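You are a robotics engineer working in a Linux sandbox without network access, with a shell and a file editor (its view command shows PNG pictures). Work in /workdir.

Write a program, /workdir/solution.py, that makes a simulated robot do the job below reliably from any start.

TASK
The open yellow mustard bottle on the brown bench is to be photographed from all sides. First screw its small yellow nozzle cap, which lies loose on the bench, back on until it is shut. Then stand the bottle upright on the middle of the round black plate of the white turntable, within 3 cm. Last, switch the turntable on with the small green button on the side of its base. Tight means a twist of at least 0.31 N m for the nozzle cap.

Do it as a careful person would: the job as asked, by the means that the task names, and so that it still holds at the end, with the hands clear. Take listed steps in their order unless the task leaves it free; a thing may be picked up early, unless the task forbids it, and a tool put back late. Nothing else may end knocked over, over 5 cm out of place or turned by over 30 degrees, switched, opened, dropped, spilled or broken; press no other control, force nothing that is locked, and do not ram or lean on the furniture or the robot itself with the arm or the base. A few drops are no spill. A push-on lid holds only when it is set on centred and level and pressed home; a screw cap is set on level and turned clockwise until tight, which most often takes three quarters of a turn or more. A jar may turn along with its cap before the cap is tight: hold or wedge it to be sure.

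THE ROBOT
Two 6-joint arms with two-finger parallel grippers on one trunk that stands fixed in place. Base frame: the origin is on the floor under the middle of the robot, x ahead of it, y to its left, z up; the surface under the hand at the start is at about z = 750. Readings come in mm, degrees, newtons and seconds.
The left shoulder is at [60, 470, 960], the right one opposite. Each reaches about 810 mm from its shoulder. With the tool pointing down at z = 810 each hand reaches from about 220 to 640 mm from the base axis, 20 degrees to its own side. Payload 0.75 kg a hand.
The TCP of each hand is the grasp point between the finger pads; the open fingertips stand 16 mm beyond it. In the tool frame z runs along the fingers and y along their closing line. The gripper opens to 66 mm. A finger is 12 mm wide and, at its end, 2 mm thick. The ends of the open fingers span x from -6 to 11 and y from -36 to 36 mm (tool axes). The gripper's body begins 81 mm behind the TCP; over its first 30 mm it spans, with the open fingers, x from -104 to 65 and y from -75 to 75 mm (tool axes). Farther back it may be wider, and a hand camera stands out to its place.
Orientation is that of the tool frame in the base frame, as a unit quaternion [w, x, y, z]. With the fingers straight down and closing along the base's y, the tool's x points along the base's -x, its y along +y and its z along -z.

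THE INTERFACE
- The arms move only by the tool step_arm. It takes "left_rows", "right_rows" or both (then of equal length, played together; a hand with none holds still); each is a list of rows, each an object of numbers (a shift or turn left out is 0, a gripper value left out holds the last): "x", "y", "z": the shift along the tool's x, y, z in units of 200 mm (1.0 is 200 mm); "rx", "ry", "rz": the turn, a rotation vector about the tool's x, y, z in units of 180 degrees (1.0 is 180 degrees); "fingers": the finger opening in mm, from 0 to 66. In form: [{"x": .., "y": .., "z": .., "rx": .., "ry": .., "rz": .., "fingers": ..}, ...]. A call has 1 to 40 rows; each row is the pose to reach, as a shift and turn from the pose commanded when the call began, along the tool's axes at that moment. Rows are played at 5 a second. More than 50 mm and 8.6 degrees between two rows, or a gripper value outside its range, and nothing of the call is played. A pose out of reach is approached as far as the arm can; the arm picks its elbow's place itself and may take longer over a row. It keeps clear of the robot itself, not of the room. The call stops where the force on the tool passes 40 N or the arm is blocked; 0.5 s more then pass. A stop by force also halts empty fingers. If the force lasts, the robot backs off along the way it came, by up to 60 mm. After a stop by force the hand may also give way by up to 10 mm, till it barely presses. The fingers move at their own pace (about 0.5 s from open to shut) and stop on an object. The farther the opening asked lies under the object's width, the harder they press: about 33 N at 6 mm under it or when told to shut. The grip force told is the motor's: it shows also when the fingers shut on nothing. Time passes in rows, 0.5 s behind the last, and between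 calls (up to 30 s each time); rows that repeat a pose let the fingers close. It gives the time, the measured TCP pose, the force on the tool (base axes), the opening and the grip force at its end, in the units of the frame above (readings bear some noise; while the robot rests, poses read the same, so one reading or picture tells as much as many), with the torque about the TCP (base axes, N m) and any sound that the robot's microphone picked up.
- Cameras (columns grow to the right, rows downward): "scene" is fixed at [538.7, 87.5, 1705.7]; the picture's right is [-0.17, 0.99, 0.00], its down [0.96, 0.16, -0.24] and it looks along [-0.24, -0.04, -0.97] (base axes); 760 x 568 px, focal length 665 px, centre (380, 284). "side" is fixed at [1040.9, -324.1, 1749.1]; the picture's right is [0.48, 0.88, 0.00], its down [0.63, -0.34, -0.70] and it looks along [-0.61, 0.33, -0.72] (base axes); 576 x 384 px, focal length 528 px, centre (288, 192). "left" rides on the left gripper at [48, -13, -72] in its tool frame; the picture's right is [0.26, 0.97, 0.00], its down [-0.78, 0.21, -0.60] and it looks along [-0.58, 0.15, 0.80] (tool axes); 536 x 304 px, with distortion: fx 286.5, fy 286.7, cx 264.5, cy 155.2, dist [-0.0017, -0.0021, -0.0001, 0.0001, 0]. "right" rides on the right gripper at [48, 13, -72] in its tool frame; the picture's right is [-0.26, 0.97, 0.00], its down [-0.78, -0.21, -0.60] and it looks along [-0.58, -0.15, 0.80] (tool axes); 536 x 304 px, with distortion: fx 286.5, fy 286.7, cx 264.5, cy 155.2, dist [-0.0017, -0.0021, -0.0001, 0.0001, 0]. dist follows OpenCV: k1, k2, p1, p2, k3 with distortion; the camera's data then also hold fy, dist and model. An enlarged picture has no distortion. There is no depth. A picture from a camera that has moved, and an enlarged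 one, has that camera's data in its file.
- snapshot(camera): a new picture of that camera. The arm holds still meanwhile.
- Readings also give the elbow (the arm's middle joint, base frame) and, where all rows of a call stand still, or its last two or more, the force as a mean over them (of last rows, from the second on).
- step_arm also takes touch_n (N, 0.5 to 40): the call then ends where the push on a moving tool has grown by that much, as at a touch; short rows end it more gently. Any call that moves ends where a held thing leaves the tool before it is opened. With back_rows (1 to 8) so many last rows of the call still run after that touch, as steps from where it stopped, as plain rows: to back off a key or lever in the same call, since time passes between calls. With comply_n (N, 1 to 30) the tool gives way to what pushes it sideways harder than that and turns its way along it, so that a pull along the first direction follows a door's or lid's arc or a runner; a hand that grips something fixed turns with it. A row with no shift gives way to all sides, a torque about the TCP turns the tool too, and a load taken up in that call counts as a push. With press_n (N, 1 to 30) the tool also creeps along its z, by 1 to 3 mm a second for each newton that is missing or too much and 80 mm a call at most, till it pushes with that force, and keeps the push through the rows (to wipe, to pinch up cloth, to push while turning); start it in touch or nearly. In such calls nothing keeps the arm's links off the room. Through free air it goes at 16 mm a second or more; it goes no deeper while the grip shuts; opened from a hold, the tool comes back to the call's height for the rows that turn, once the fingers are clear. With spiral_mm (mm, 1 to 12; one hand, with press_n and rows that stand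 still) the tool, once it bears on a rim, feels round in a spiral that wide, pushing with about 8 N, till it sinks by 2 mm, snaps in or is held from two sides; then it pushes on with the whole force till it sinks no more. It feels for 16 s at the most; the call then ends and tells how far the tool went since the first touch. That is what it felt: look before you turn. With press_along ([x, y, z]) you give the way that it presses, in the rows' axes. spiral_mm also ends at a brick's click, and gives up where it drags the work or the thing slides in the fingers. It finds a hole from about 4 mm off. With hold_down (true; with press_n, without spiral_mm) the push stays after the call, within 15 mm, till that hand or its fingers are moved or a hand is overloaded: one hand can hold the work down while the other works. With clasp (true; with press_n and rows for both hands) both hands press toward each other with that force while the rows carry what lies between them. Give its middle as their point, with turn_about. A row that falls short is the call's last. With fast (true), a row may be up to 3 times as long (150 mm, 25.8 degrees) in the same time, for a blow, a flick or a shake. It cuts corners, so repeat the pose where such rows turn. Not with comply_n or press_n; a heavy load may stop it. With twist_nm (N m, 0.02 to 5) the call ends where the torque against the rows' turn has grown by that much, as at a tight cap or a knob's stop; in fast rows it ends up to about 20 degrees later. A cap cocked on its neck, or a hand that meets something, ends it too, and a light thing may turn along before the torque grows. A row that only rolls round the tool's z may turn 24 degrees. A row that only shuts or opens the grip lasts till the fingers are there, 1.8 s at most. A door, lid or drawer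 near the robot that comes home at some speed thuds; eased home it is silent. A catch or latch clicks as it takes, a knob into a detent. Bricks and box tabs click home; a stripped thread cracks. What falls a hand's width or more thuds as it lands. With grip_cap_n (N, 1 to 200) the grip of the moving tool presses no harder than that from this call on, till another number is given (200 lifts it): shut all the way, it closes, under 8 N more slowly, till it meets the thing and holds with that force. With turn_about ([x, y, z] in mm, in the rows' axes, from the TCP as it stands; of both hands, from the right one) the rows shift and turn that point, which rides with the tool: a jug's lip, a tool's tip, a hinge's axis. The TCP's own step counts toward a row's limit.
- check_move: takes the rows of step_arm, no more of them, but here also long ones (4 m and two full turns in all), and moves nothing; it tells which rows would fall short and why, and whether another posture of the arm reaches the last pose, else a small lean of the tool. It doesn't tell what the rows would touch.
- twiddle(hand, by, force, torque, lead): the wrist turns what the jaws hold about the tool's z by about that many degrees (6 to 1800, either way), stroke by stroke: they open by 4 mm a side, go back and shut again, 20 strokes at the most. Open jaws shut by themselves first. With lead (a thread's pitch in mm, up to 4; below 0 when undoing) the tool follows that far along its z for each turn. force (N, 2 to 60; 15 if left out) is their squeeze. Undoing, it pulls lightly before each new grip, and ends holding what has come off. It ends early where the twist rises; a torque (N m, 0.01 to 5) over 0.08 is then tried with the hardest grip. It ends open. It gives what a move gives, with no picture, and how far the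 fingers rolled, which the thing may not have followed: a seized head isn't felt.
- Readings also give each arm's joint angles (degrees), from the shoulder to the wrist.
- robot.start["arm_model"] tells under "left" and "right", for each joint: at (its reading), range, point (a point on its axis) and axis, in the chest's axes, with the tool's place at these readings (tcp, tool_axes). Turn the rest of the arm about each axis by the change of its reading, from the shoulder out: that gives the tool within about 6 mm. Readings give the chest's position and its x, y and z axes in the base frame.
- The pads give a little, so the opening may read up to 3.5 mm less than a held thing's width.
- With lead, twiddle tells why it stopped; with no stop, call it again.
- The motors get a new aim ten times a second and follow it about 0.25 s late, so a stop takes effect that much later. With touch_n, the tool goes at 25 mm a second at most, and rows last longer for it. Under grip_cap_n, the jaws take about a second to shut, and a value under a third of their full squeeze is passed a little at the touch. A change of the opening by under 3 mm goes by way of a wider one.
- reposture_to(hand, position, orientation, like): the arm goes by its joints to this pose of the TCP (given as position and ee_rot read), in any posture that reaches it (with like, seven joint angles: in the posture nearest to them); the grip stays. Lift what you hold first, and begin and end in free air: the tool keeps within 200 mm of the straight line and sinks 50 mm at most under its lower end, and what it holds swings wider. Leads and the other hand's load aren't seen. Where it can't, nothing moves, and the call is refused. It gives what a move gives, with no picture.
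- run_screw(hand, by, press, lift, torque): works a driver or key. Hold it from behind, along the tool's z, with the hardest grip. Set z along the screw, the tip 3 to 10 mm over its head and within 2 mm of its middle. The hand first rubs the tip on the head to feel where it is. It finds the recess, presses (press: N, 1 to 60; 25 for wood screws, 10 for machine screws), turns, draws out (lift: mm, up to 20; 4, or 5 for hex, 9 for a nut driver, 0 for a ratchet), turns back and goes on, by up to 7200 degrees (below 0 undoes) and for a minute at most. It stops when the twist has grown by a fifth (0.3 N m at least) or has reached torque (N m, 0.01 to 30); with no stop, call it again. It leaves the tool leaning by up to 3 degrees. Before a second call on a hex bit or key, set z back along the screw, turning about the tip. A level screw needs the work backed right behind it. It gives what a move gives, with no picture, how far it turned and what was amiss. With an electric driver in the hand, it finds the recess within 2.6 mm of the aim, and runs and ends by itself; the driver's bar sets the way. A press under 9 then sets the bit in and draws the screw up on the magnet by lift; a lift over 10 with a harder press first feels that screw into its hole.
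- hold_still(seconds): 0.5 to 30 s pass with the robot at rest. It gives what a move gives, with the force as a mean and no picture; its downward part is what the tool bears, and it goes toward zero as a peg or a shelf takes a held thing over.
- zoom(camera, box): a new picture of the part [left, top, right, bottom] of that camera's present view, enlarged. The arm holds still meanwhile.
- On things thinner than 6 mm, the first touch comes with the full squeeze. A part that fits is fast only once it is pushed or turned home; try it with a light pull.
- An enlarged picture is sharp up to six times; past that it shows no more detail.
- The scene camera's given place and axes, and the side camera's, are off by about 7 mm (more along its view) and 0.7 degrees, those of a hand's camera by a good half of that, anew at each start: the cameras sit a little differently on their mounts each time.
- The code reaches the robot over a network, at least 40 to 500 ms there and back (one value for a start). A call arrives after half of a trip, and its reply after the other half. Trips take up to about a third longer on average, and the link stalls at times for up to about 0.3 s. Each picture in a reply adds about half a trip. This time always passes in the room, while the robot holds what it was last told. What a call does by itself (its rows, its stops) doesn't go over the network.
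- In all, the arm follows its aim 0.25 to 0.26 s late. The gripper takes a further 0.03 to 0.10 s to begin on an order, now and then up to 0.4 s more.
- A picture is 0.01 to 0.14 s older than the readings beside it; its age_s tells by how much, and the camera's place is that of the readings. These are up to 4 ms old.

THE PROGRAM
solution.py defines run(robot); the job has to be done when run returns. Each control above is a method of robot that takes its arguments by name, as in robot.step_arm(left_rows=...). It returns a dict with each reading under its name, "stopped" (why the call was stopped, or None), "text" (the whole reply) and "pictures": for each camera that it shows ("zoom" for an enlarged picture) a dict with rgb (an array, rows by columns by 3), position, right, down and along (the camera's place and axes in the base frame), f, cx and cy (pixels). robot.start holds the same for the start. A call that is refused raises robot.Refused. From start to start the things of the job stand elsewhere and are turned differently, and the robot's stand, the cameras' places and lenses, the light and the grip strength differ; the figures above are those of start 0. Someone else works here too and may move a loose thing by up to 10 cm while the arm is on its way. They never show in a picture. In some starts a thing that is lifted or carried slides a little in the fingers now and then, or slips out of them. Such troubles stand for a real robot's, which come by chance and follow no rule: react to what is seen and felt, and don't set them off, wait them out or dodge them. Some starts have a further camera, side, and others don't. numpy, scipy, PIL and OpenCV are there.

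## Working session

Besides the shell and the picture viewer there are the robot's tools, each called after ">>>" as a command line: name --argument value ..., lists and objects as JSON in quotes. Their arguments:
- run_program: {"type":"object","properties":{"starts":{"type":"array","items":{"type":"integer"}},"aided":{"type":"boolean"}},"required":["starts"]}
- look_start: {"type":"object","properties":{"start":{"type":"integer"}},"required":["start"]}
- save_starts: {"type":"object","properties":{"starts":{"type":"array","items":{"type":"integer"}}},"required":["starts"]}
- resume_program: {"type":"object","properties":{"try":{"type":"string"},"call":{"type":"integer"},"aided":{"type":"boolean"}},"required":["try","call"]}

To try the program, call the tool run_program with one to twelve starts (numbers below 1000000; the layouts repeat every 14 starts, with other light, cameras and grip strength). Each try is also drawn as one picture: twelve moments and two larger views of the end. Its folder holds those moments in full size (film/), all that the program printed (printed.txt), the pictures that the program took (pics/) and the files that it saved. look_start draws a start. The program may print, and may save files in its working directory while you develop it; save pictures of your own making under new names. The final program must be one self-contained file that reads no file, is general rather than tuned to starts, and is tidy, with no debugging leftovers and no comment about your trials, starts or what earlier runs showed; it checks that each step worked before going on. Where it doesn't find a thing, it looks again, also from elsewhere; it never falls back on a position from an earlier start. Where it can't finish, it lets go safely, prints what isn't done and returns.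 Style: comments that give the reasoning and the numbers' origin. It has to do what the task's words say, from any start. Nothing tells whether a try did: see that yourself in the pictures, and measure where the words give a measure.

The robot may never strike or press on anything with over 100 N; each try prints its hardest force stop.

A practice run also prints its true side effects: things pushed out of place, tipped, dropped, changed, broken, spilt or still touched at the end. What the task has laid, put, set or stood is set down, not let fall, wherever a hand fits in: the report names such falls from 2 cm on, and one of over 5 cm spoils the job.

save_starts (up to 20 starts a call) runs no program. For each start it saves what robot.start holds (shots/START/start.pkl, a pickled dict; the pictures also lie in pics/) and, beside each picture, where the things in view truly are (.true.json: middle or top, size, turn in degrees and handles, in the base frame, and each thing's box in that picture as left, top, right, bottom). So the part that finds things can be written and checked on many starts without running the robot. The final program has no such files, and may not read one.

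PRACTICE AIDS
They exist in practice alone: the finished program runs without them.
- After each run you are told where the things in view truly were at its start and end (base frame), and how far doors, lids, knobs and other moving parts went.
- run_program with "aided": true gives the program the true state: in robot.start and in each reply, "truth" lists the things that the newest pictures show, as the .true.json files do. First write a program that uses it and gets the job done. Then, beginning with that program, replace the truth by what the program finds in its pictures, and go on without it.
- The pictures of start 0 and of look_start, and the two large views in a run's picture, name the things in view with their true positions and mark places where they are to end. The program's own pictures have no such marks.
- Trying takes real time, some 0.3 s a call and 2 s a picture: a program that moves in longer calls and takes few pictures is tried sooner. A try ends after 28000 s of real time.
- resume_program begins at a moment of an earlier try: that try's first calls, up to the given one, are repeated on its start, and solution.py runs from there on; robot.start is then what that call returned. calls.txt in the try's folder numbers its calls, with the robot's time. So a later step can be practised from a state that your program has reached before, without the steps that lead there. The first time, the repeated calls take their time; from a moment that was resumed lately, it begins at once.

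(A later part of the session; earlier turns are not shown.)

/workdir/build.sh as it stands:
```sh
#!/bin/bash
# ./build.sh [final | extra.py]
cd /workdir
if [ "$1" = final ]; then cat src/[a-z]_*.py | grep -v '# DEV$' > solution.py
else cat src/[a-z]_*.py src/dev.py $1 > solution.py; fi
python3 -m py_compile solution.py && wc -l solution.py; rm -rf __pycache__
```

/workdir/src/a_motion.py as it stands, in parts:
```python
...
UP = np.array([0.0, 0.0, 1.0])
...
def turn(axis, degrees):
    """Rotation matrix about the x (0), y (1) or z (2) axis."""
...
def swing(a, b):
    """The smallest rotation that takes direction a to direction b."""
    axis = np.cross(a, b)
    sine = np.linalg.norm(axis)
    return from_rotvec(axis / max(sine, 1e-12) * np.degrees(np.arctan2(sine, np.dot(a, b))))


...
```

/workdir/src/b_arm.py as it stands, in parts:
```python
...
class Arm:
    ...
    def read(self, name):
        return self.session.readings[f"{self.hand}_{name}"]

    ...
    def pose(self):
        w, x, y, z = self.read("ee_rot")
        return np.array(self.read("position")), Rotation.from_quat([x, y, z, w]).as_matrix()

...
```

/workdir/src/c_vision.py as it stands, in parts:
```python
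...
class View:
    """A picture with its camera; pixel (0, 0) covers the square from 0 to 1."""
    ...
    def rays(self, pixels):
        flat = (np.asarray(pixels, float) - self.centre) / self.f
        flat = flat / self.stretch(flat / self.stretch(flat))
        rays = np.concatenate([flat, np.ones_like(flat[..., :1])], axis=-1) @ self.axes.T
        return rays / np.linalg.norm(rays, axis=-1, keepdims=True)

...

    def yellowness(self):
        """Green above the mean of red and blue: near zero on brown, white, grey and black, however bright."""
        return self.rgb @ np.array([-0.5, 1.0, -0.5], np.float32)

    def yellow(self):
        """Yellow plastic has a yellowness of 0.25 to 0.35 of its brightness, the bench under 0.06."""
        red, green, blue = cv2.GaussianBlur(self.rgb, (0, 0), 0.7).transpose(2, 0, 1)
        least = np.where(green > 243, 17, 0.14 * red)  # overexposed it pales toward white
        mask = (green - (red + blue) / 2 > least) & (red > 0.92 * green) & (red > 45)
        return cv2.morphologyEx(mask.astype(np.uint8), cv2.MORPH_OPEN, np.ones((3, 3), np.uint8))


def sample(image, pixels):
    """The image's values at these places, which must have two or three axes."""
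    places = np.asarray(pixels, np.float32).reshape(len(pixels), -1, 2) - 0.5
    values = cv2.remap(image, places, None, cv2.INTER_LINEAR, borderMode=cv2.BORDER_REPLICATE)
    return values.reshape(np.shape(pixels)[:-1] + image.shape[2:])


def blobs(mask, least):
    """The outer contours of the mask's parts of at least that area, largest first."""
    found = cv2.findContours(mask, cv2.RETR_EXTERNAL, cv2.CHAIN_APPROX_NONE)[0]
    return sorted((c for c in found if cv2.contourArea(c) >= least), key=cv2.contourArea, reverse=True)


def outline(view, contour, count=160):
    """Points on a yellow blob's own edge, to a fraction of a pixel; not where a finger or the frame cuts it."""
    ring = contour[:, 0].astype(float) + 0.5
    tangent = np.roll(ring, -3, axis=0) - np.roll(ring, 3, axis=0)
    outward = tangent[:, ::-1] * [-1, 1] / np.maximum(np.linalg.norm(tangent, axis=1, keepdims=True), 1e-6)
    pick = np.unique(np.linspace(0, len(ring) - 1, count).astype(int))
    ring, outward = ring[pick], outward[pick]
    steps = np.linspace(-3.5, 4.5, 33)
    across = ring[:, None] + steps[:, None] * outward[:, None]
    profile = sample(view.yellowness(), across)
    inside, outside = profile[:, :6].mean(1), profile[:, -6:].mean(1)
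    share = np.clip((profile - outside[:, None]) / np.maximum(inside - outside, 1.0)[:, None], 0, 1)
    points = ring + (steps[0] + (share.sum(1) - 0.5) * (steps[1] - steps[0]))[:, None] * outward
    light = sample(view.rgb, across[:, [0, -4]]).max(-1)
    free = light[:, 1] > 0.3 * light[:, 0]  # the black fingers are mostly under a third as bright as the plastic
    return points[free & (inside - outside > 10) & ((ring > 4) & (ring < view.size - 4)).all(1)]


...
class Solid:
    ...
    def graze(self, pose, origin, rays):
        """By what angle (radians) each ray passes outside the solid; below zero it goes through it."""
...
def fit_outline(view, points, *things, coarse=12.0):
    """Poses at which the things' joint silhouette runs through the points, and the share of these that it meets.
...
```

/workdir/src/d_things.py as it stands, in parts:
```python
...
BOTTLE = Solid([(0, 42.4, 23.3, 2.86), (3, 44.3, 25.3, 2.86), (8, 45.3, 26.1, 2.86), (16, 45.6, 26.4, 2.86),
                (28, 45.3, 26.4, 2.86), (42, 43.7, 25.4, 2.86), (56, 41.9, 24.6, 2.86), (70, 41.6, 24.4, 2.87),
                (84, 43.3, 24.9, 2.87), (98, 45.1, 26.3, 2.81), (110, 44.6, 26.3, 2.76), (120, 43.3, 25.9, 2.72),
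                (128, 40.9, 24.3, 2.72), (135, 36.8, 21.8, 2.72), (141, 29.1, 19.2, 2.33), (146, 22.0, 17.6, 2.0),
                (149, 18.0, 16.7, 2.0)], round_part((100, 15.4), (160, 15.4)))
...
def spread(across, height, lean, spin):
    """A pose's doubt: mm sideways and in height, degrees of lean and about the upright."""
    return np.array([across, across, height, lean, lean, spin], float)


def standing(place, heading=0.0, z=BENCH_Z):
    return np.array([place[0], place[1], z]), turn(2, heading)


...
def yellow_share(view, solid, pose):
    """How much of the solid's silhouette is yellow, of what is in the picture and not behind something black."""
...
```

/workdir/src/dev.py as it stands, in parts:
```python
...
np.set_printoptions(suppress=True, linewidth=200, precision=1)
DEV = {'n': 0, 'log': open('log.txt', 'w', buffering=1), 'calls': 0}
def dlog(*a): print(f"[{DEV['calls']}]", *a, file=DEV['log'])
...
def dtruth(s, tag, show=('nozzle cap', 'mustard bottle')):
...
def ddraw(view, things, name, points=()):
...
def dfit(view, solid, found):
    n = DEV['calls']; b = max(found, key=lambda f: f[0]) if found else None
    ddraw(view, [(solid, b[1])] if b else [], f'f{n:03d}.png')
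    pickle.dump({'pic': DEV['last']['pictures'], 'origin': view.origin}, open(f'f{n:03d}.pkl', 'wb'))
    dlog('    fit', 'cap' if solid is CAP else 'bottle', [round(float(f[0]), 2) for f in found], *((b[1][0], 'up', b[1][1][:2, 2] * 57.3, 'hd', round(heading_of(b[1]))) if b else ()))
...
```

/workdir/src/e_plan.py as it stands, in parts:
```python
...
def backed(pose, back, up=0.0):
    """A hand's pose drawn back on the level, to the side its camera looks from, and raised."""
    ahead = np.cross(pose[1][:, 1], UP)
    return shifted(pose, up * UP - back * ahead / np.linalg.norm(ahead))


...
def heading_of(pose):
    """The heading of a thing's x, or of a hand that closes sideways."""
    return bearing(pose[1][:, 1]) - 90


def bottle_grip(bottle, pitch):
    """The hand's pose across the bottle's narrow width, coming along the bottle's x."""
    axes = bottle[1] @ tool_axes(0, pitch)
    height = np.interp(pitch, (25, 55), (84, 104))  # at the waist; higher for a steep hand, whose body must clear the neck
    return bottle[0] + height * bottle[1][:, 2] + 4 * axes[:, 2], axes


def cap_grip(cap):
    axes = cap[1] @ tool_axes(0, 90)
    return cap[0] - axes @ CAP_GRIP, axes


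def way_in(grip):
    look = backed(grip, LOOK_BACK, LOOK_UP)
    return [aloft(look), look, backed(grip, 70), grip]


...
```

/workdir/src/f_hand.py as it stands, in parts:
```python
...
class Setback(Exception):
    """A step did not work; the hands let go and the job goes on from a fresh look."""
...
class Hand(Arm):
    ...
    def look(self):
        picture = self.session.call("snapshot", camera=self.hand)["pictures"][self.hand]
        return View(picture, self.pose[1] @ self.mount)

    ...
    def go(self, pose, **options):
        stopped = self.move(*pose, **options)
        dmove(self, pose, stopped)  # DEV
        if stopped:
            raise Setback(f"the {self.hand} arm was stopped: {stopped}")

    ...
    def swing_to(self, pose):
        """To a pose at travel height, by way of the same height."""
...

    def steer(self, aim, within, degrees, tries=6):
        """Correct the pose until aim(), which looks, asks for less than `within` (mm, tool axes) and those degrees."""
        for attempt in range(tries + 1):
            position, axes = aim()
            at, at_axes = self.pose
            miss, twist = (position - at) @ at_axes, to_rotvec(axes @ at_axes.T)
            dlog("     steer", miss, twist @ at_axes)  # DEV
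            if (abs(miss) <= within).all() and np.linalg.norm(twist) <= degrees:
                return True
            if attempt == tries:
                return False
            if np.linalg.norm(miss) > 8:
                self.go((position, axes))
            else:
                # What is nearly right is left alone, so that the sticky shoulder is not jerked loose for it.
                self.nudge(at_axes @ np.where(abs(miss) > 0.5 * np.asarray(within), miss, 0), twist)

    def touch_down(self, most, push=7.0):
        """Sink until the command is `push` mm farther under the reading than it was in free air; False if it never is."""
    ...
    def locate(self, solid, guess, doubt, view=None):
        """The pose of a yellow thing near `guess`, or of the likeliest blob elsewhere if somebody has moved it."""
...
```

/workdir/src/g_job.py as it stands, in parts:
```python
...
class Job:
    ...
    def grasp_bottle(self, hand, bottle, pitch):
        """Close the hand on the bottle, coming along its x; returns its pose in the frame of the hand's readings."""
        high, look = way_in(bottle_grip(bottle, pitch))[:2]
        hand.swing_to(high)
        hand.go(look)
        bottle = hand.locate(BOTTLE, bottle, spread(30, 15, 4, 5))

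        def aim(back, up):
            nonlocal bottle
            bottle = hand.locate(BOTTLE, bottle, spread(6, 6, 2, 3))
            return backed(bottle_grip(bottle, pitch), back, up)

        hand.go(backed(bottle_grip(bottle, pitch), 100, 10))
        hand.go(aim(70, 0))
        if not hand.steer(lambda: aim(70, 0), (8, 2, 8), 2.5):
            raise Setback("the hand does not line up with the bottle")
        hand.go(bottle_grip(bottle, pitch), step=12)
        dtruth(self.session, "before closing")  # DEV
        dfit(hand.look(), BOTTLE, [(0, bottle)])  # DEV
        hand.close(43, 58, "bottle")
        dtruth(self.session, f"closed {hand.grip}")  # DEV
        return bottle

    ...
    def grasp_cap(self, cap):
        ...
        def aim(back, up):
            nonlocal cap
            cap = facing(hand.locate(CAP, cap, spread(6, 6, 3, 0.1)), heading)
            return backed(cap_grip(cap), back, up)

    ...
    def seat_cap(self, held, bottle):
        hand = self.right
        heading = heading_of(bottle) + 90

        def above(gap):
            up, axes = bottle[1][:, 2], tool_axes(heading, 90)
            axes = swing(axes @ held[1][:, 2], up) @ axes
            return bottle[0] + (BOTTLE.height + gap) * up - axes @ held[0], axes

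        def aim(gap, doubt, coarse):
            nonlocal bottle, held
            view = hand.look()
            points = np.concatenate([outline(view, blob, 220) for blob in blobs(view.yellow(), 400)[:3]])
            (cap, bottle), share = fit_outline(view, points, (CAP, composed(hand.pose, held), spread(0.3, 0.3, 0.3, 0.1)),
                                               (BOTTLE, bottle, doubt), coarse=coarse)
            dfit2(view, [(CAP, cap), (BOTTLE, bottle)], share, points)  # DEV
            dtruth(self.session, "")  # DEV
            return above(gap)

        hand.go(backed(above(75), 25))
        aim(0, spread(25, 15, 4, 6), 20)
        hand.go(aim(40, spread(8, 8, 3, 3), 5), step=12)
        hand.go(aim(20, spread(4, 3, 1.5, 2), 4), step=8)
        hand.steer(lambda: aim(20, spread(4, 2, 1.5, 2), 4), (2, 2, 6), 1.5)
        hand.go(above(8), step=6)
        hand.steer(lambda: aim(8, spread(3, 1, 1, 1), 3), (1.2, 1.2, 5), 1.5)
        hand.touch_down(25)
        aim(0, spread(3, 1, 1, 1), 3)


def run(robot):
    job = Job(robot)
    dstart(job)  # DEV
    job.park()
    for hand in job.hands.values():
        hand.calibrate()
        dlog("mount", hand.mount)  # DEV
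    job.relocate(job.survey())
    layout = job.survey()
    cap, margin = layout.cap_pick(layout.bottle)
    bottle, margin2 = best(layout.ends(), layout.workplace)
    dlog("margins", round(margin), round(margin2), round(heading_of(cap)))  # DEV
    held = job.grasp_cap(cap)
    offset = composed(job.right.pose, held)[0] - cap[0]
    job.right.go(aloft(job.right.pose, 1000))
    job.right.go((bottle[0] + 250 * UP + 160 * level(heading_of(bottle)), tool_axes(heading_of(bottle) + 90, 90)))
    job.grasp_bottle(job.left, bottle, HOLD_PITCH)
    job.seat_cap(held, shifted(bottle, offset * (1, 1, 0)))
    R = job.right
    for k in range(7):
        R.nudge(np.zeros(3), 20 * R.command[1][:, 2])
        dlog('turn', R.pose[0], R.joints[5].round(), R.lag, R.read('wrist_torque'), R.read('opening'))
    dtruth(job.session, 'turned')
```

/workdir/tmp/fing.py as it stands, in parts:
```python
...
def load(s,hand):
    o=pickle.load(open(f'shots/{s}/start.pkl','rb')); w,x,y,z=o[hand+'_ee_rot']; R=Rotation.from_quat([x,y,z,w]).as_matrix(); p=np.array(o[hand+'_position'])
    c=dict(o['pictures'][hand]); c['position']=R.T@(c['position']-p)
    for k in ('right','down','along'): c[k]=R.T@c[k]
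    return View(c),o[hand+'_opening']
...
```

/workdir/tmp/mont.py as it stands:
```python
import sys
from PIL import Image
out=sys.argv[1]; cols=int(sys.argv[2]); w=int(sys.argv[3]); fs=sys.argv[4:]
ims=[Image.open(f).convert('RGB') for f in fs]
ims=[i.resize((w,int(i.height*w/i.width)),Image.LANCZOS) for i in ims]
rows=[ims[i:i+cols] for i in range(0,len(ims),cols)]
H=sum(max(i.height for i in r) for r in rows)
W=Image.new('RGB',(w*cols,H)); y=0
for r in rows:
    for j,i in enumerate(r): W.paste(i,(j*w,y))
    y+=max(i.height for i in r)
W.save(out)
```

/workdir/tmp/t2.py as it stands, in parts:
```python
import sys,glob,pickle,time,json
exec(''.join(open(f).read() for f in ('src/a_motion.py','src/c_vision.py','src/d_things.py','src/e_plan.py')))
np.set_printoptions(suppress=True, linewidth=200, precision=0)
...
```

```bash
cd /workdir && d=$(ls -d runs/* | tail -1); sed -n '/margins/,$p' $d/log.txt | cut -c1-200; python3 tmp/mont.py tmp/v.png 4 402 $(ls $d/f0*.png $d/f1*.png | tail -n +5 | head -24)
```

```text
[41] margins 31 17 -230
[42]    mv r [ 305.9 -221.1 1056. ] err [-1.4 -3.3 -4. ] [-0.6  0.7 -0.6] q [ 45  -1  92   0  90 -84] 66.1 
[43]    mv r [ 305.2 -218.7  894.9] err [-2.1 -0.9 -3.1] [-0.4  0.1  0.4] q [ 46   7 114   0  59 -84] 66.1 
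[44]     fit cap [1.0, 1.0] [ 294.6 -181.1  752.5] up [-0.1  0.2] hd -230
[45]    mv r [ 322.3 -212.7  809.7] err [-0.1  1.8 -0.8] [ 0.1 -0.   0. ] q [ 45  20 116   0  45 -85] 66.1 
[46]     fit cap [0.96, 0.96] [ 287.2 -179.7  750.5] up [-2.3 -0.2] hd -230
[47]    mv r [ 287.2 -178.3  791.9] err [1.7 0.3 1.5] [-0.2  0.1  0.3] q [ 53  22 117  -3  40 -75] 66.1 
[48]     fit cap [0.98, 0.98] [ 287.  -174.5  752.1] up [-2.6  0.1] hd -230
[49]    mv r [ 284.6 -173.3  770.9] err [-0.6  0.   0.8] [ 0.1 -0.2  0. ] q [ 54  25 117  -4  36 -73] 66.1 
[50]     fit cap [0.99, 0.99] [ 285.6 -173.4  752.1] up [-2.9  0. ] hd -230
[50]      steer [-1.4  0.   0.8] [0.  0.1 0. ]
[52]    T closed 35.7 noz [287.0, -180.0, 767.0] y180.0 t0 | mus [404.0, -58.0, 830.0] y-55.0 t0 [-117. -122.  -63.]
[53]    mv r [ 285.  -172.3  811.5] err [0.2 0.7 1.9] [-0.4  0.3 -0. ] q [ 54  20 115  -4  44 -73] 35.7 
[54]     fit cap [1.0, 1.0] [ 286.2 -172.7  793. ] up [-2.9  0.4] hd -230
[54] in hand [ 0.4 -0.1 18.5] [ -0.1   0.1 -57. ]
[55]    mv r [ 285.4 -172.5  999.6] err [ 0.4 -0.2 -0.4] [ 0.5 -0.2 -0.1] q [ 54   2  99  -2  77 -75] 35.7 
[56]    mv r [ 481.9 -181.5  993.4] err [ 0.5 -1.9 -6.6] [-0.6  0.7 -0. ] q [34 33 54  0 94 -1] 35.7 
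[57]    mv l [ 317.3   54.5 1058.6] err [ 0.3  0.4 -1.4] [0.5 0.4 0.2] q [ 61  -3 127  15 -23 -12] 65.9 
[58]    mv l [314.3  50.  870.5] err [-2.7 -4.1  2.2] [-0.8  0.2 -1. ] q [ 61  30 132   5 -62  -1] 65.9 
[59]     fit bottle []ls: cannot access 'runs/017_start7/f1*.png': No such file or directory
```

View /workdir/tmp/v.png

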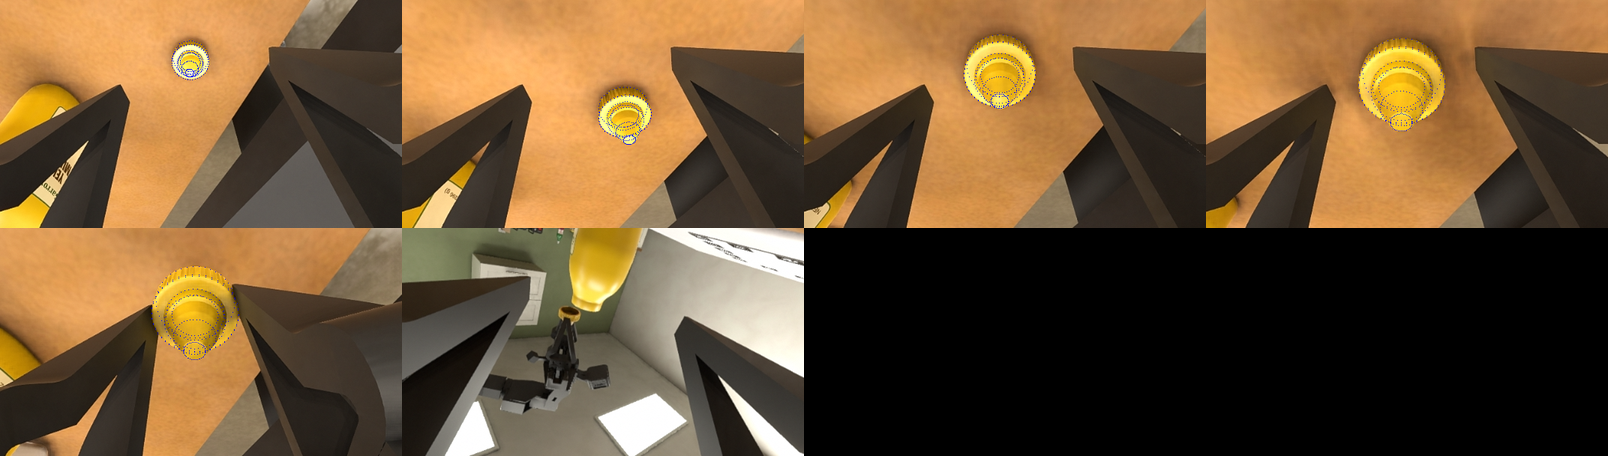

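```bash
cd /workdir && cat > tmp/off.py <<'EOF'
import sys,glob,pickle,time,json,os
exec(''.join(open(f).read() for f in sorted(glob.glob('/workdir/src/[a-g]_*.py'))))
exec(open('/workdir/src/dev.py').read().replace("open('log.txt', 'w', buffering=1)","sys.stdout"))
def lv(f):
    d=pickle.load(open(f,'rb')); v=View(list(d['pic'].values())[0]); v.origin=d['origin']; return v,d
EOF
cat > tmp/t3.py <<'EOF'
exec(open('tmp/off.py').read())
v,d=lv('runs/017_start7/f059.pkl'); g=standing((388,-48),-54)
b=blobs(v.yellow(),300); pts=outline(v,b[0]); print(len(b),len(pts))
for c in (13,20):
  (p,),sh=fit_outline(v,pts,(BOTTLE,g,spread(30,15,4,5)),coarse=c); print(p[0],p[1][:2,2]*57,heading_of(p),sh,yellow_share(v,BOTTLE,p))
ddraw(v,[(BOTTLE,p)],'tmp/o1.png',pts); ddraw(v,[(BOTTLE,g)],'tmp/o2.png',pts)
EOF
python3 tmp/t3.py; python3 tmp/mont.py tmp/v.png 3 536 tmp/o1.png tmp/o2.png $(ls runs/017_start7/f0*.png | sed -n 5p)
```

```text
1 45
[368.8 -39.9 756.6] [-0.9 -0.1] -54.737765215601556 0.28888888888888886 0.9223300970873787
[367.6 -39.2 758.2] [-0.6  0. ] -55.24440376604954 0.26666666666666666 0.8942307692307693
```

View /workdir/tmp/v.png

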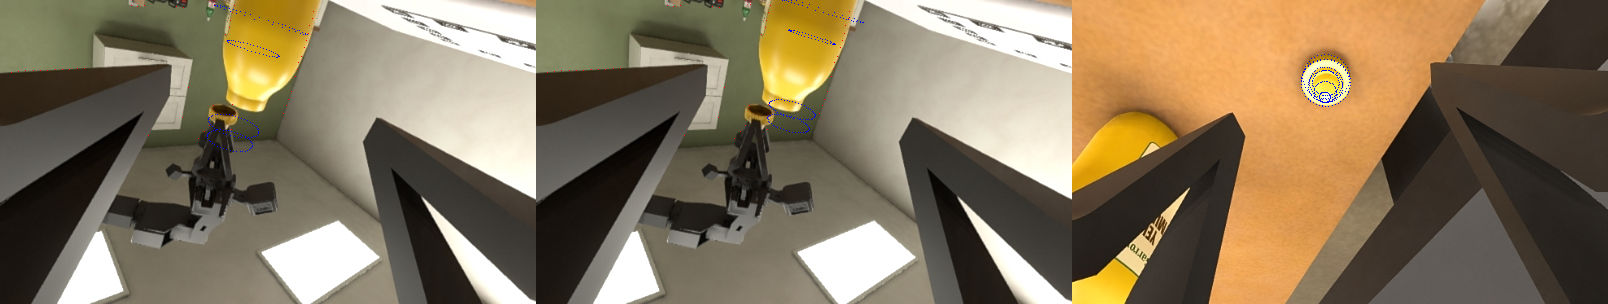

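```bash
cd /workdir && python3 - <<'EOF'
s=open('src/c_vision.py').read()
s=s.replace('''    def yellowness(self):
        """Green above the mean of red and blue: near zero on brown, white, grey and black, however bright."""
        return self.rgb @ np.array([-0.5, 1.0, -0.5], np.float32)

''','')
s=s.replace('''        """Yellow plastic has a yellowness of 0.25 to 0.35 of its brightness, the bench under 0.06."""''','''        """Green over the mean of red and blue is 0.25 to 0.35 of the red on yellow plastic, under 0.06 on the bench."""''')
a=s.index("    profile = sample(view.yellowness(), across)"); b=s.index("    share = np.clip((profile")
s=s[:a]+'''    colours = sample(view.rgb, across)
    # Green over red and blue tells yellow from brown; red over blue tells it from a green wall. The clearer one is used.
    both = np.moveaxis(colours @ np.array([[-0.5, 0.25], [1.0, 0.0], [-0.5, -0.25]]), -1, 0)
    contrast = both[..., :6].mean(-1) - both[..., -6:].mean(-1)
    profile = both[contrast.argmax(0), np.arange(len(ring))]
    inside, outside = profile[:, :6].mean(1), profile[:, -6:].mean(1)
'''+s[b:]
s=s.replace("light = sample(view.rgb, across[:, [0, -4]]).max(-1)","light = colours[:, [0, -4]].max(-1)")
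open('src/c_vision.py','w').write(s)
EOF
cat >> tmp/t3.py <<'EOF'
print(v.rgb[20,200:240:3].astype(int).tolist(), v.rgb[60,190:240:4].astype(int).tolist())
Image.fromarray(v.yellow()*255).save('tmp/o2.png')
EOF
python3 tmp/t3.py; python3 tmp/mont.py tmp/v.png 3 536 tmp/o1.png tmp/o2.png $(ls runs/017_start7/f0*.png | sed -n 4p)
```

```text
1 45
[367.5 -39.  757.5] [-0.4 -0.2] -55.03343418133929 0.24444444444444444 0.912621359223301
[368.4 -39.7 756.4] [-0.7 -0.1] -54.94509008661182 0.26666666666666666 0.9320388349514563
[[105, 110, 77], [107, 110, 77], [110, 113, 84], [122, 124, 96], [110, 115, 81], [108, 112, 78], [108, 113, 79], [107, 112, 77], [107, 109, 74], [158, 148, 99], [166, 141, 59], [185, 144, 25], [184, 142, 21], [181, 140, 19]] [[201, 193, 173], [100, 103, 73], [105, 107, 77], [108, 111, 80], [110, 112, 80], [107, 110, 78], [106, 110, 78], [108, 112, 78], [110, 107, 60], [234, 192, 55], [233, 188, 38], [235, 192, 57], [244, 206, 99]]
```

View /workdir/tmp/v.png

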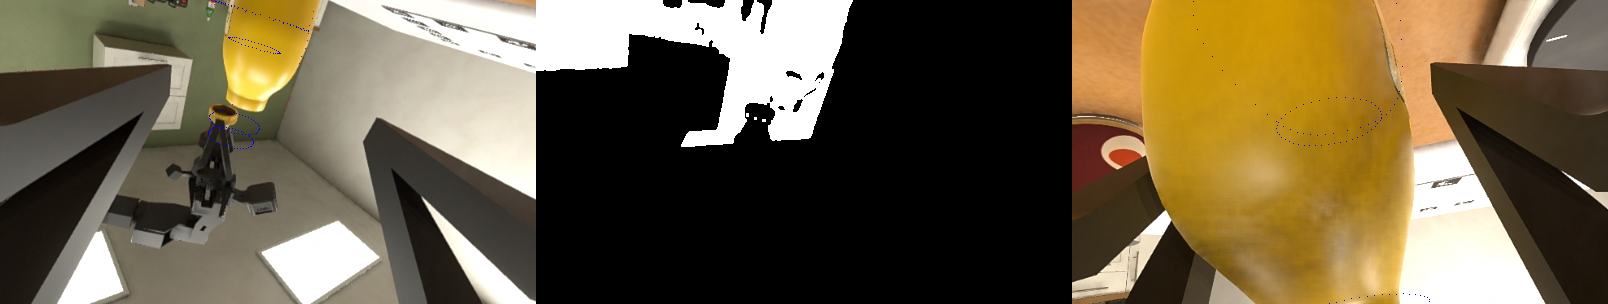

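```bash
cd /workdir && python3 - <<'EOF'
s=open('src/c_vision.py').read()
s=s.replace('''        least = np.where(green > 243, 17, 0.14 * red)  # overexposed it pales toward white
        mask = (green - (red + blue) / 2 > least) & (red > 0.92 * green) & (red > 45)
''','''        excess = green - (red + blue) / 2
        mask = (excess > 0.14 * red) & (blue < 0.55 * red) & (red > 0.92 * green) & (red > 45)
        mask |= (excess > 17) & (red > 248) & (green > 235)  # overexposed, it pales toward white
''')
open('src/c_vision.py','w').write(s)
s=open('src/g_job.py').read()
s=s.replace('''        dtruth(self.session, "before closing")  # DEV
        dfit(hand.look(), BOTTLE, [(0, bottle)])  # DEV
''','''        hand.steer(lambda: aim(0, 0), (8, 1.2, 8), 2.0)
        dtruth(self.session, "before closing")  # DEV
''').replace("(8, 2, 8), 2.5","(8, 3, 8), 2.5")
open('src/g_job.py','w').write(s)
EOF
python3 tmp/t3.py | head -3; ./build.sh
```

```text
1 111
[393.6 -63.7 742.9] [-0.4 -1.4] -57.12961979069835 0.6756756756756757 0.9883720930232558
[393.4 -64.4 742.8] [-0.4 -1. ] -57.35301070701419 0.6756756756756757 0.9883720930232558
1083 solution.py
```

>>> run_program --starts '[7]' --aided true

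```text
start 7: the program crashed; ended at 18 s after 14 calls; force stops 0; side effects: mustard bottle is still touched; picture: runs/018_start7/film.png
truly, at the start (base frame, mm): mustard bottle middle [391.0, -55.0, 830.0], turned 180.0 degrees; photo turntable top [470.0, 150.0, 797.0], turned 0.0 degrees; turntable button middle [373.0, 92.0, 769.0], slid to -0.0 (shut 0.0, open 2.0); nozzle cap middle [287.0, -180.0, 767.0], turned 180.0 degrees; turntable plate middle [470.0, 150.0, 793.0], turned to -0.0 degrees (shut 0.0, open 90.0); soup can middle [507.0, -280.0, 801.0], turned 180.0 degrees; photo turntable middle [470.0, 150.0, 768.0], turned -90.0 degrees; battery pack middle [576.0, 150.0, 769.0], turned -90.0 degrees
truly, at the end (base frame, mm): mustard bottle middle [391.0, -55.0, 830.0], turned 180.0 degrees; photo turntable top [470.0, 150.0, 797.0], turned 0.0 degrees; turntable button middle [373.0, 92.0, 769.0], slid to -0.0 (shut 0.0, open 2.0); nozzle cap middle [287.0, -180.0, 767.0], turned 180.0 degrees; turntable plate middle [470.0, 150.0, 793.0], turned to -0.0 degrees (shut 0.0, open 90.0); photo turntable middle [470.0, 150.0, 768.0], turned -90.0 degrees; soup can middle [507.0, -280.0, 801.0], turned 180.0 degrees; battery pack middle [576.0, 150.0, 769.0], turned -90.0 degrees
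truly, parts that move: turntable button slides from 0 (shut) to 2 (open) mm: -0 at the start, -0 to -0 on the way, -0 at the end; turntable plate turns from 0 (shut) to 90 (open) degrees: -0 at the start, -0 to -0 on the way, -0 at the end
Traceback (most recent call last):
  File "solution.py", line 1020, in run
    job.relocate(job.survey())
    ~~~~~~~~~~~~^^^^^^^^^^^^^^
  File "solution.py", line 942, in relocate
    seen = self.grasp_bottle(hand, start, pitch)
  File "solution.py", line 932, in grasp_bottle
    hand.steer(lambda: aim(0, 0), (8, 1.2, 8), 2.0)
    ~~~~~~~~~~^^^^^^^^^^^^^^^^^^^^^^^^^^^^^^^^^^^^^
  File "solution.py", line 839, in steer
    position, axes = aim()
                     ~~~^^
  File "solution.py", line 932, in <lambda>
    hand.steer(lambda: aim(0, 0), (8, 1.2, 8), 2.0)
                       ~~~^^^^^^
  File "solution.py", line 924, in aim
    bottle = hand.locate(BOTTLE, bottle, spread(6, 6, 2, 3))
  File "solution.py", line 880, in locate
    raise Setback(f"the {self.hand} camera does not find the {'cap' if solid is CAP else 'bottle'}")
<run_path>.Setback: the right camera does not find the bottle
```

```bash
cd /workdir && d=$(ls -d runs/* | tail -1); sed -n '/relocate/,/closed/p' $d/log.txt | tail -n +7| cut -c1-170;  sed -n '/in hand/,$p' $d/log.txt | cut -c1-200 | sed 's/T  noz.*t[0-9]* \[/T [/'; python3 tmp/mont.py tmp/v.png 4 402 $(ls $d/f[0-9]*.png | tail -n 16)
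```

```text
[11]    mv r [316.2 -37.8 860. ] err [-1.  -0.3 -1.3] [-0.3  0.2  0.2] q [ 72  29  95 -45  50  96] 66.1 
[12]     fit bottle [0.85, 0.87] [386.7 -35.1 760.4] up [-1.4  0.6] hd 4
[12]      steer [-0.9 -1.2 -0.7] [ 0.4 -0.5 -0.1]
[13]    mv r [388.  -34.6 862.5] err [ 1.5 -0.6  1.4] [-0.1 -0.1  0.3] q [ 64  34  86 -43  49  86] 66.1 
[14]     fit bottle []
```

View /workdir/tmp/v.png

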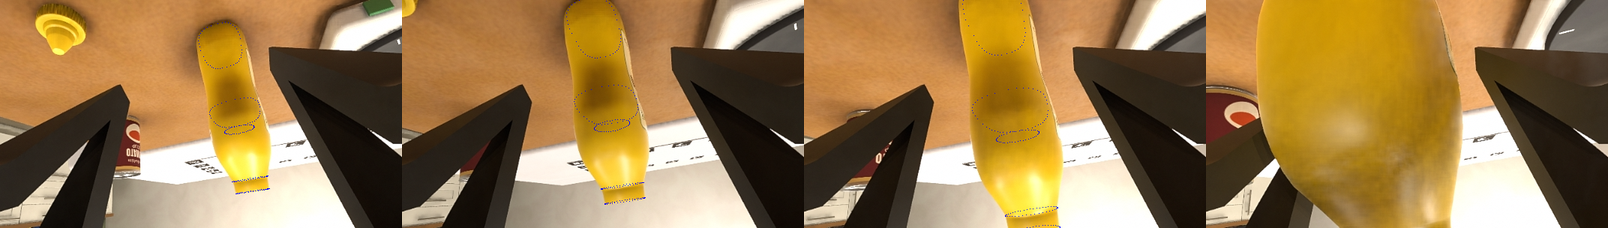

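```bash
cd /workdir && cat > tmp/t3.py <<'EOF'
exec(open('tmp/off.py').read())
v,d=lv('runs/018_start7/f014.pkl'); g=(np.array([386.7,-35.1,760.4]),swing(UP,np.array([-1.4/57,.6/57,1]))@turn(2,4))
b=blobs(v.yellow(),300); pts=outline(v,b[0]); print(len(b),len(pts))
for c in (13,5):
  (p,),sh=fit_outline(v,pts,(BOTTLE,g,spread(6,6,2,3)),coarse=c); print(p[0],p[1][:2,2]*57,heading_of(p),sh,yellow_share(v,BOTTLE,p))
print(BOTTLE.graze(p,v.origin,v.rays(pts))*286)
ddraw(v,[(BOTTLE,p)],'tmp/o1.png',pts)
Image.fromarray(v.yellow()*255).save('tmp/o2.png')
EOF
python3 tmp/t3.py; python3 tmp/mont.py tmp/v.png 2 700 tmp/o1.png tmp/o2.png
```

```text
1 23
[382.7 -39.7 756.1] [-1.6  0.6] 4.598417426969249 0.8695652173913043 0.7874015748031497
[382.7 -39.7 756.1] [-1.6  0.6] 4.536849388882729 0.8695652173913043 0.7874015748031497
[ -1.5  -1.1  -1.    0.   -0.    0.5   1.1   0.9   0.7   0.6   0.2  -0.2  -0.1  -0.3  -0.6   0.5  -0.3  -2.4  -5.   -1.3   0.1 -23.6 -22.5]
```

View /workdir/tmp/v.png

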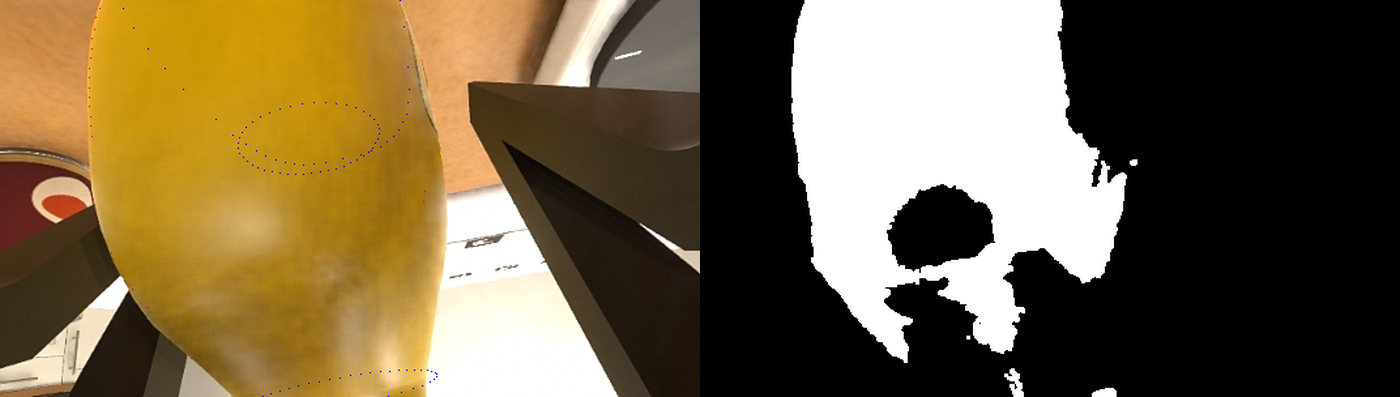

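```bash
cd /workdir && python3 - <<'EOF'
s=open('src/f_hand.py').read()
s=s.replace('''    def steer(self''','''    def toward(self, goal, seen, heading):
        """A goal found from a thing as seen, which truly stands upright at that heading.

        The wrist's errors turn the camera but hardly the way that the arm moves, so the way is turned back by them.
        """
        at = self.pose[0]
        return at + turn(2, heading) @ seen[1].T @ (goal[0] - at), goal[1]

    def steer(self''')
open('src/f_hand.py','w').write(s)
s=open('src/g_job.py').read()
a=s.index("        high, look = way_in(bottle_grip(bottle, pitch))[:2]"); b=s.index('        dtruth(self.session, "before closing")')
s=s[:a]+'''        high, look = way_in(bottle_grip(bottle, pitch))[:2]
        heading = heading_of(bottle)

        def goal(back, up=0.0):
            return hand.toward(backed(bottle_grip(bottle, pitch), back, up), bottle, heading)

        def aim(back, up=0.0, doubt=spread(6, 6, 2, 3)):
            nonlocal bottle
            bottle = hand.locate(BOTTLE, bottle, doubt)
            return goal(back, up)

        hand.swing_to(high)
        hand.go(look)
        hand.go(aim(100, 10, spread(30, 15, 4, 5)))
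        hand.go(aim(70))
        if not hand.steer(lambda: aim(70), (8, 3, 8), 2.5):
            raise Setback("the hand does not line up with the bottle")
        hand.go(goal(35), step=12)
        hand.go(aim(0, 0, spread(4, 3, 1, 1)), step=12)
'''+s[b:]
s=s.replace("            return backed(cap_grip(cap), back, up)","            return hand.toward(backed(cap_grip(cap), back, up), cap, heading)")
s=s.replace("            return bottle[0] + (BOTTLE.height + gap) * up - axes @ held[0], axes","            return hand.toward((bottle[0] + (BOTTLE.height + gap) * up - axes @ held[0], axes), bottle, heading - 90)")
s=s.replace("        hand.go(backed(above(75), 25))\n","        hand.go(backed(above(75), 25))\n")
s=s.replace("    job.seat_cap(held","    job.left.touch_down(10)\n    dtruth(job.session, 'pressed')\n    job.seat_cap(held")
open('src/g_job.py','w').write(s)
EOF
./build.sh
cat > tmp/lg.sh <<'EOF'
#!/bin/bash
# lg.sh dir from to
sed -n "/$2/,${3:-\$}p" /workdir/runs/$1*/log.txt | sed 's/T  noz.*t[0-9]* \[/T [/; s/\.0,/,/g; s/\.0\]/]/g; s/  */ /g; s/\[ /[/g' | cut -c1-190
EOF
chmod +x tmp/lg.sh
```

```text
1096 solution.py
```

>>> run_program --starts '[7]' --aided true

```text
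start 7: the program crashed; ended at 87 s after 70 calls; force stops 0; side effects: mustard bottle/cap is still touched; picture: runs/019_start7/film.png
truly, at the start (base frame, mm): mustard bottle middle [391.0, -55.0, 830.0], turned 180.0 degrees; photo turntable top [470.0, 150.0, 797.0], turned 0.0 degrees; turntable button middle [373.0, 92.0, 769.0], slid to -0.0 (shut 0.0, open 2.0); nozzle cap middle [287.0, -180.0, 767.0], turned 180.0 degrees; turntable plate middle [470.0, 150.0, 793.0], turned to -0.0 degrees (shut 0.0, open 90.0); soup can middle [507.0, -280.0, 801.0], turned 180.0 degrees; photo turntable middle [470.0, 150.0, 768.0], turned -90.0 degrees; battery pack middle [576.0, 150.0, 769.0], turned -90.0 degrees
truly, at the end (base frame, mm): mustard bottle middle [405.0, -67.0, 830.0], turned -56.0 degrees; photo turntable top [470.0, 150.0, 797.0], turned 0.0 degrees; turntable button middle [373.0, 92.0, 769.0], slid to -0.0 (shut 0.0, open 2.0); nozzle cap middle [477.0, -195.0, 993.0], turned 88.0 degrees; turntable plate middle [470.0, 150.0, 793.0], turned to -0.0 degrees (shut 0.0, open 90.0); soup can middle [507.0, -280.0, 801.0], turned 180.0 degrees; photo turntable middle [470.0, 150.0, 768.0], turned -90.0 degrees; battery pack middle [576.0, 150.0, 769.0], turned -90.0 degrees
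truly, parts that move: turntable button slides from 0 (shut) to 2 (open) mm: -0 at the start, -0 to -0 on the way, -0 at the end; turntable plate turns from 0 (shut) to 90 (open) degrees: -0 at the start, -0 to -0 on the way, -0 at the end
Traceback (most recent call last):
  File "solution.py", line 1040, in run
    job.grasp_bottle(job.left, bottle, HOLD_PITCH)
    ~~~~~~~~~~~~~~~~^^^^^^^^^^^^^^^^^^^^^^^^^^^^^^
  File "solution.py", line 943, in grasp_bottle
    hand.go(aim(0, 0, spread(4, 3, 1, 1)), step=12)
            ~~~^^^^^^^^^^^^^^^^^^^^^^^^^^
  File "solution.py", line 933, in aim
    bottle = hand.locate(BOTTLE, bottle, doubt)
  File "solution.py", line 888, in locate
    raise Setback(f"the {self.hand} camera does not find the {'cap' if solid is CAP else 'bottle'}")
<run_path>.Setback: the left camera does not find the bottle
```

```bash
cd /workdir && d=$(ls -d runs/* | tail -1); tmp/lg.sh 019 relocate /closed/ | grep -v ' mv ' | head -9; tmp/lg.sh 019 'in hand'; python3 tmp/mont.py tmp/v.png 4 402 $(ls $d/f[0-9]*.png | tail -n 16)
```

```text
[5] relocate right 55 [390. -80. 750.] -239 30 32
[8] fit bottle [0.79, 0.79] [385.4 -29.3 762.5] up [-0.4 0.1] hd 2
[10] fit bottle [0.71, 0.69] [386.6 -33.3 760.3] up [-1. 0.2] hd 4
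[12] fit bottle [0.86, 0.86] [385.9 -35. 759.9] up [-1.5 0.5] hd 4
[12] steer [-0.3 0.8 -1.7] [0.3 -0.9 -0.3]
[14] fit bottle [0.7] [385.2 -38.1 758.2] up [-1.5 0.6] hd 4
[16] T before closing noz [287, -180, 767] y180.0 t0 | mus [391, -55, 830] y180.0 t0 [-104. -125. -63.]
[18] T closed 53.5 noz [287, -180, 767] y180.0 t0 | mus [391, -55, 830] y180.0 t0 [-104. -125. -63.]
[58] in hand [2.3 -0. 17.8] [0.1 -0.6 -57. ]
[59] mv r [283.1 -170. 1001.2] err [-1.1 0.2 1.2] [0.1 -0.2 -0.1] q [55 2 99 -3 77 -74] 36.0 
[61] mv r [479. -189.4 994.9] err [-0.6 0.4 -5.1] [-0.2 0.7 0.1] q [34 31 57 0 92 0] 36.0 
[62] mv l [320.3 47.5 1058.2] err [0.6 0.6 -1.8] [0.4 0.2 0. ] q [60 -2 125 10 -23 -8] 65.9 
[63] mv l [319.9 44.1 868.9] err [0.2 -2.8 0.6] [-0.2 0.2 0.1] q [60 31 130 5 -61 -1] 65.9 
[64] fit bottle [0.73] [393.1 -72.7 742.5] up [-0.1 -0.8] hd -59
[65] mv l [347.1 3.7 837.5] err [2.7 -4.9 1.3] [-0.7 -0.6 -0.2] q [58 40 118 0 -59 -1] 65.9 
[66] fit bottle [0.69] [399.7 -74.9 744.9] up [-1.5 -1.7] hd -58
[67] mv l [362.2 -21. 830.4] err [-0.8 0.3 2. ] [-0. -0.2 -0.1] q [59 43 111 2 -54 -3] 65.9 
[68] fit bottle [0.76, 0.58] [400.5 -74. 746.8] up [-1.5 -2.1] hd -58
[68] steer [0.4 0.9 0.7] [-0. 0.5 0.1]
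[69] mv l [383.5 -49.1 830. ] err [0.6 0.9 -0.6] [-0.1 -0.2 -0. ] q [58 47 102 1 -48 -3] 65.9 
[70] fit bottle []
```

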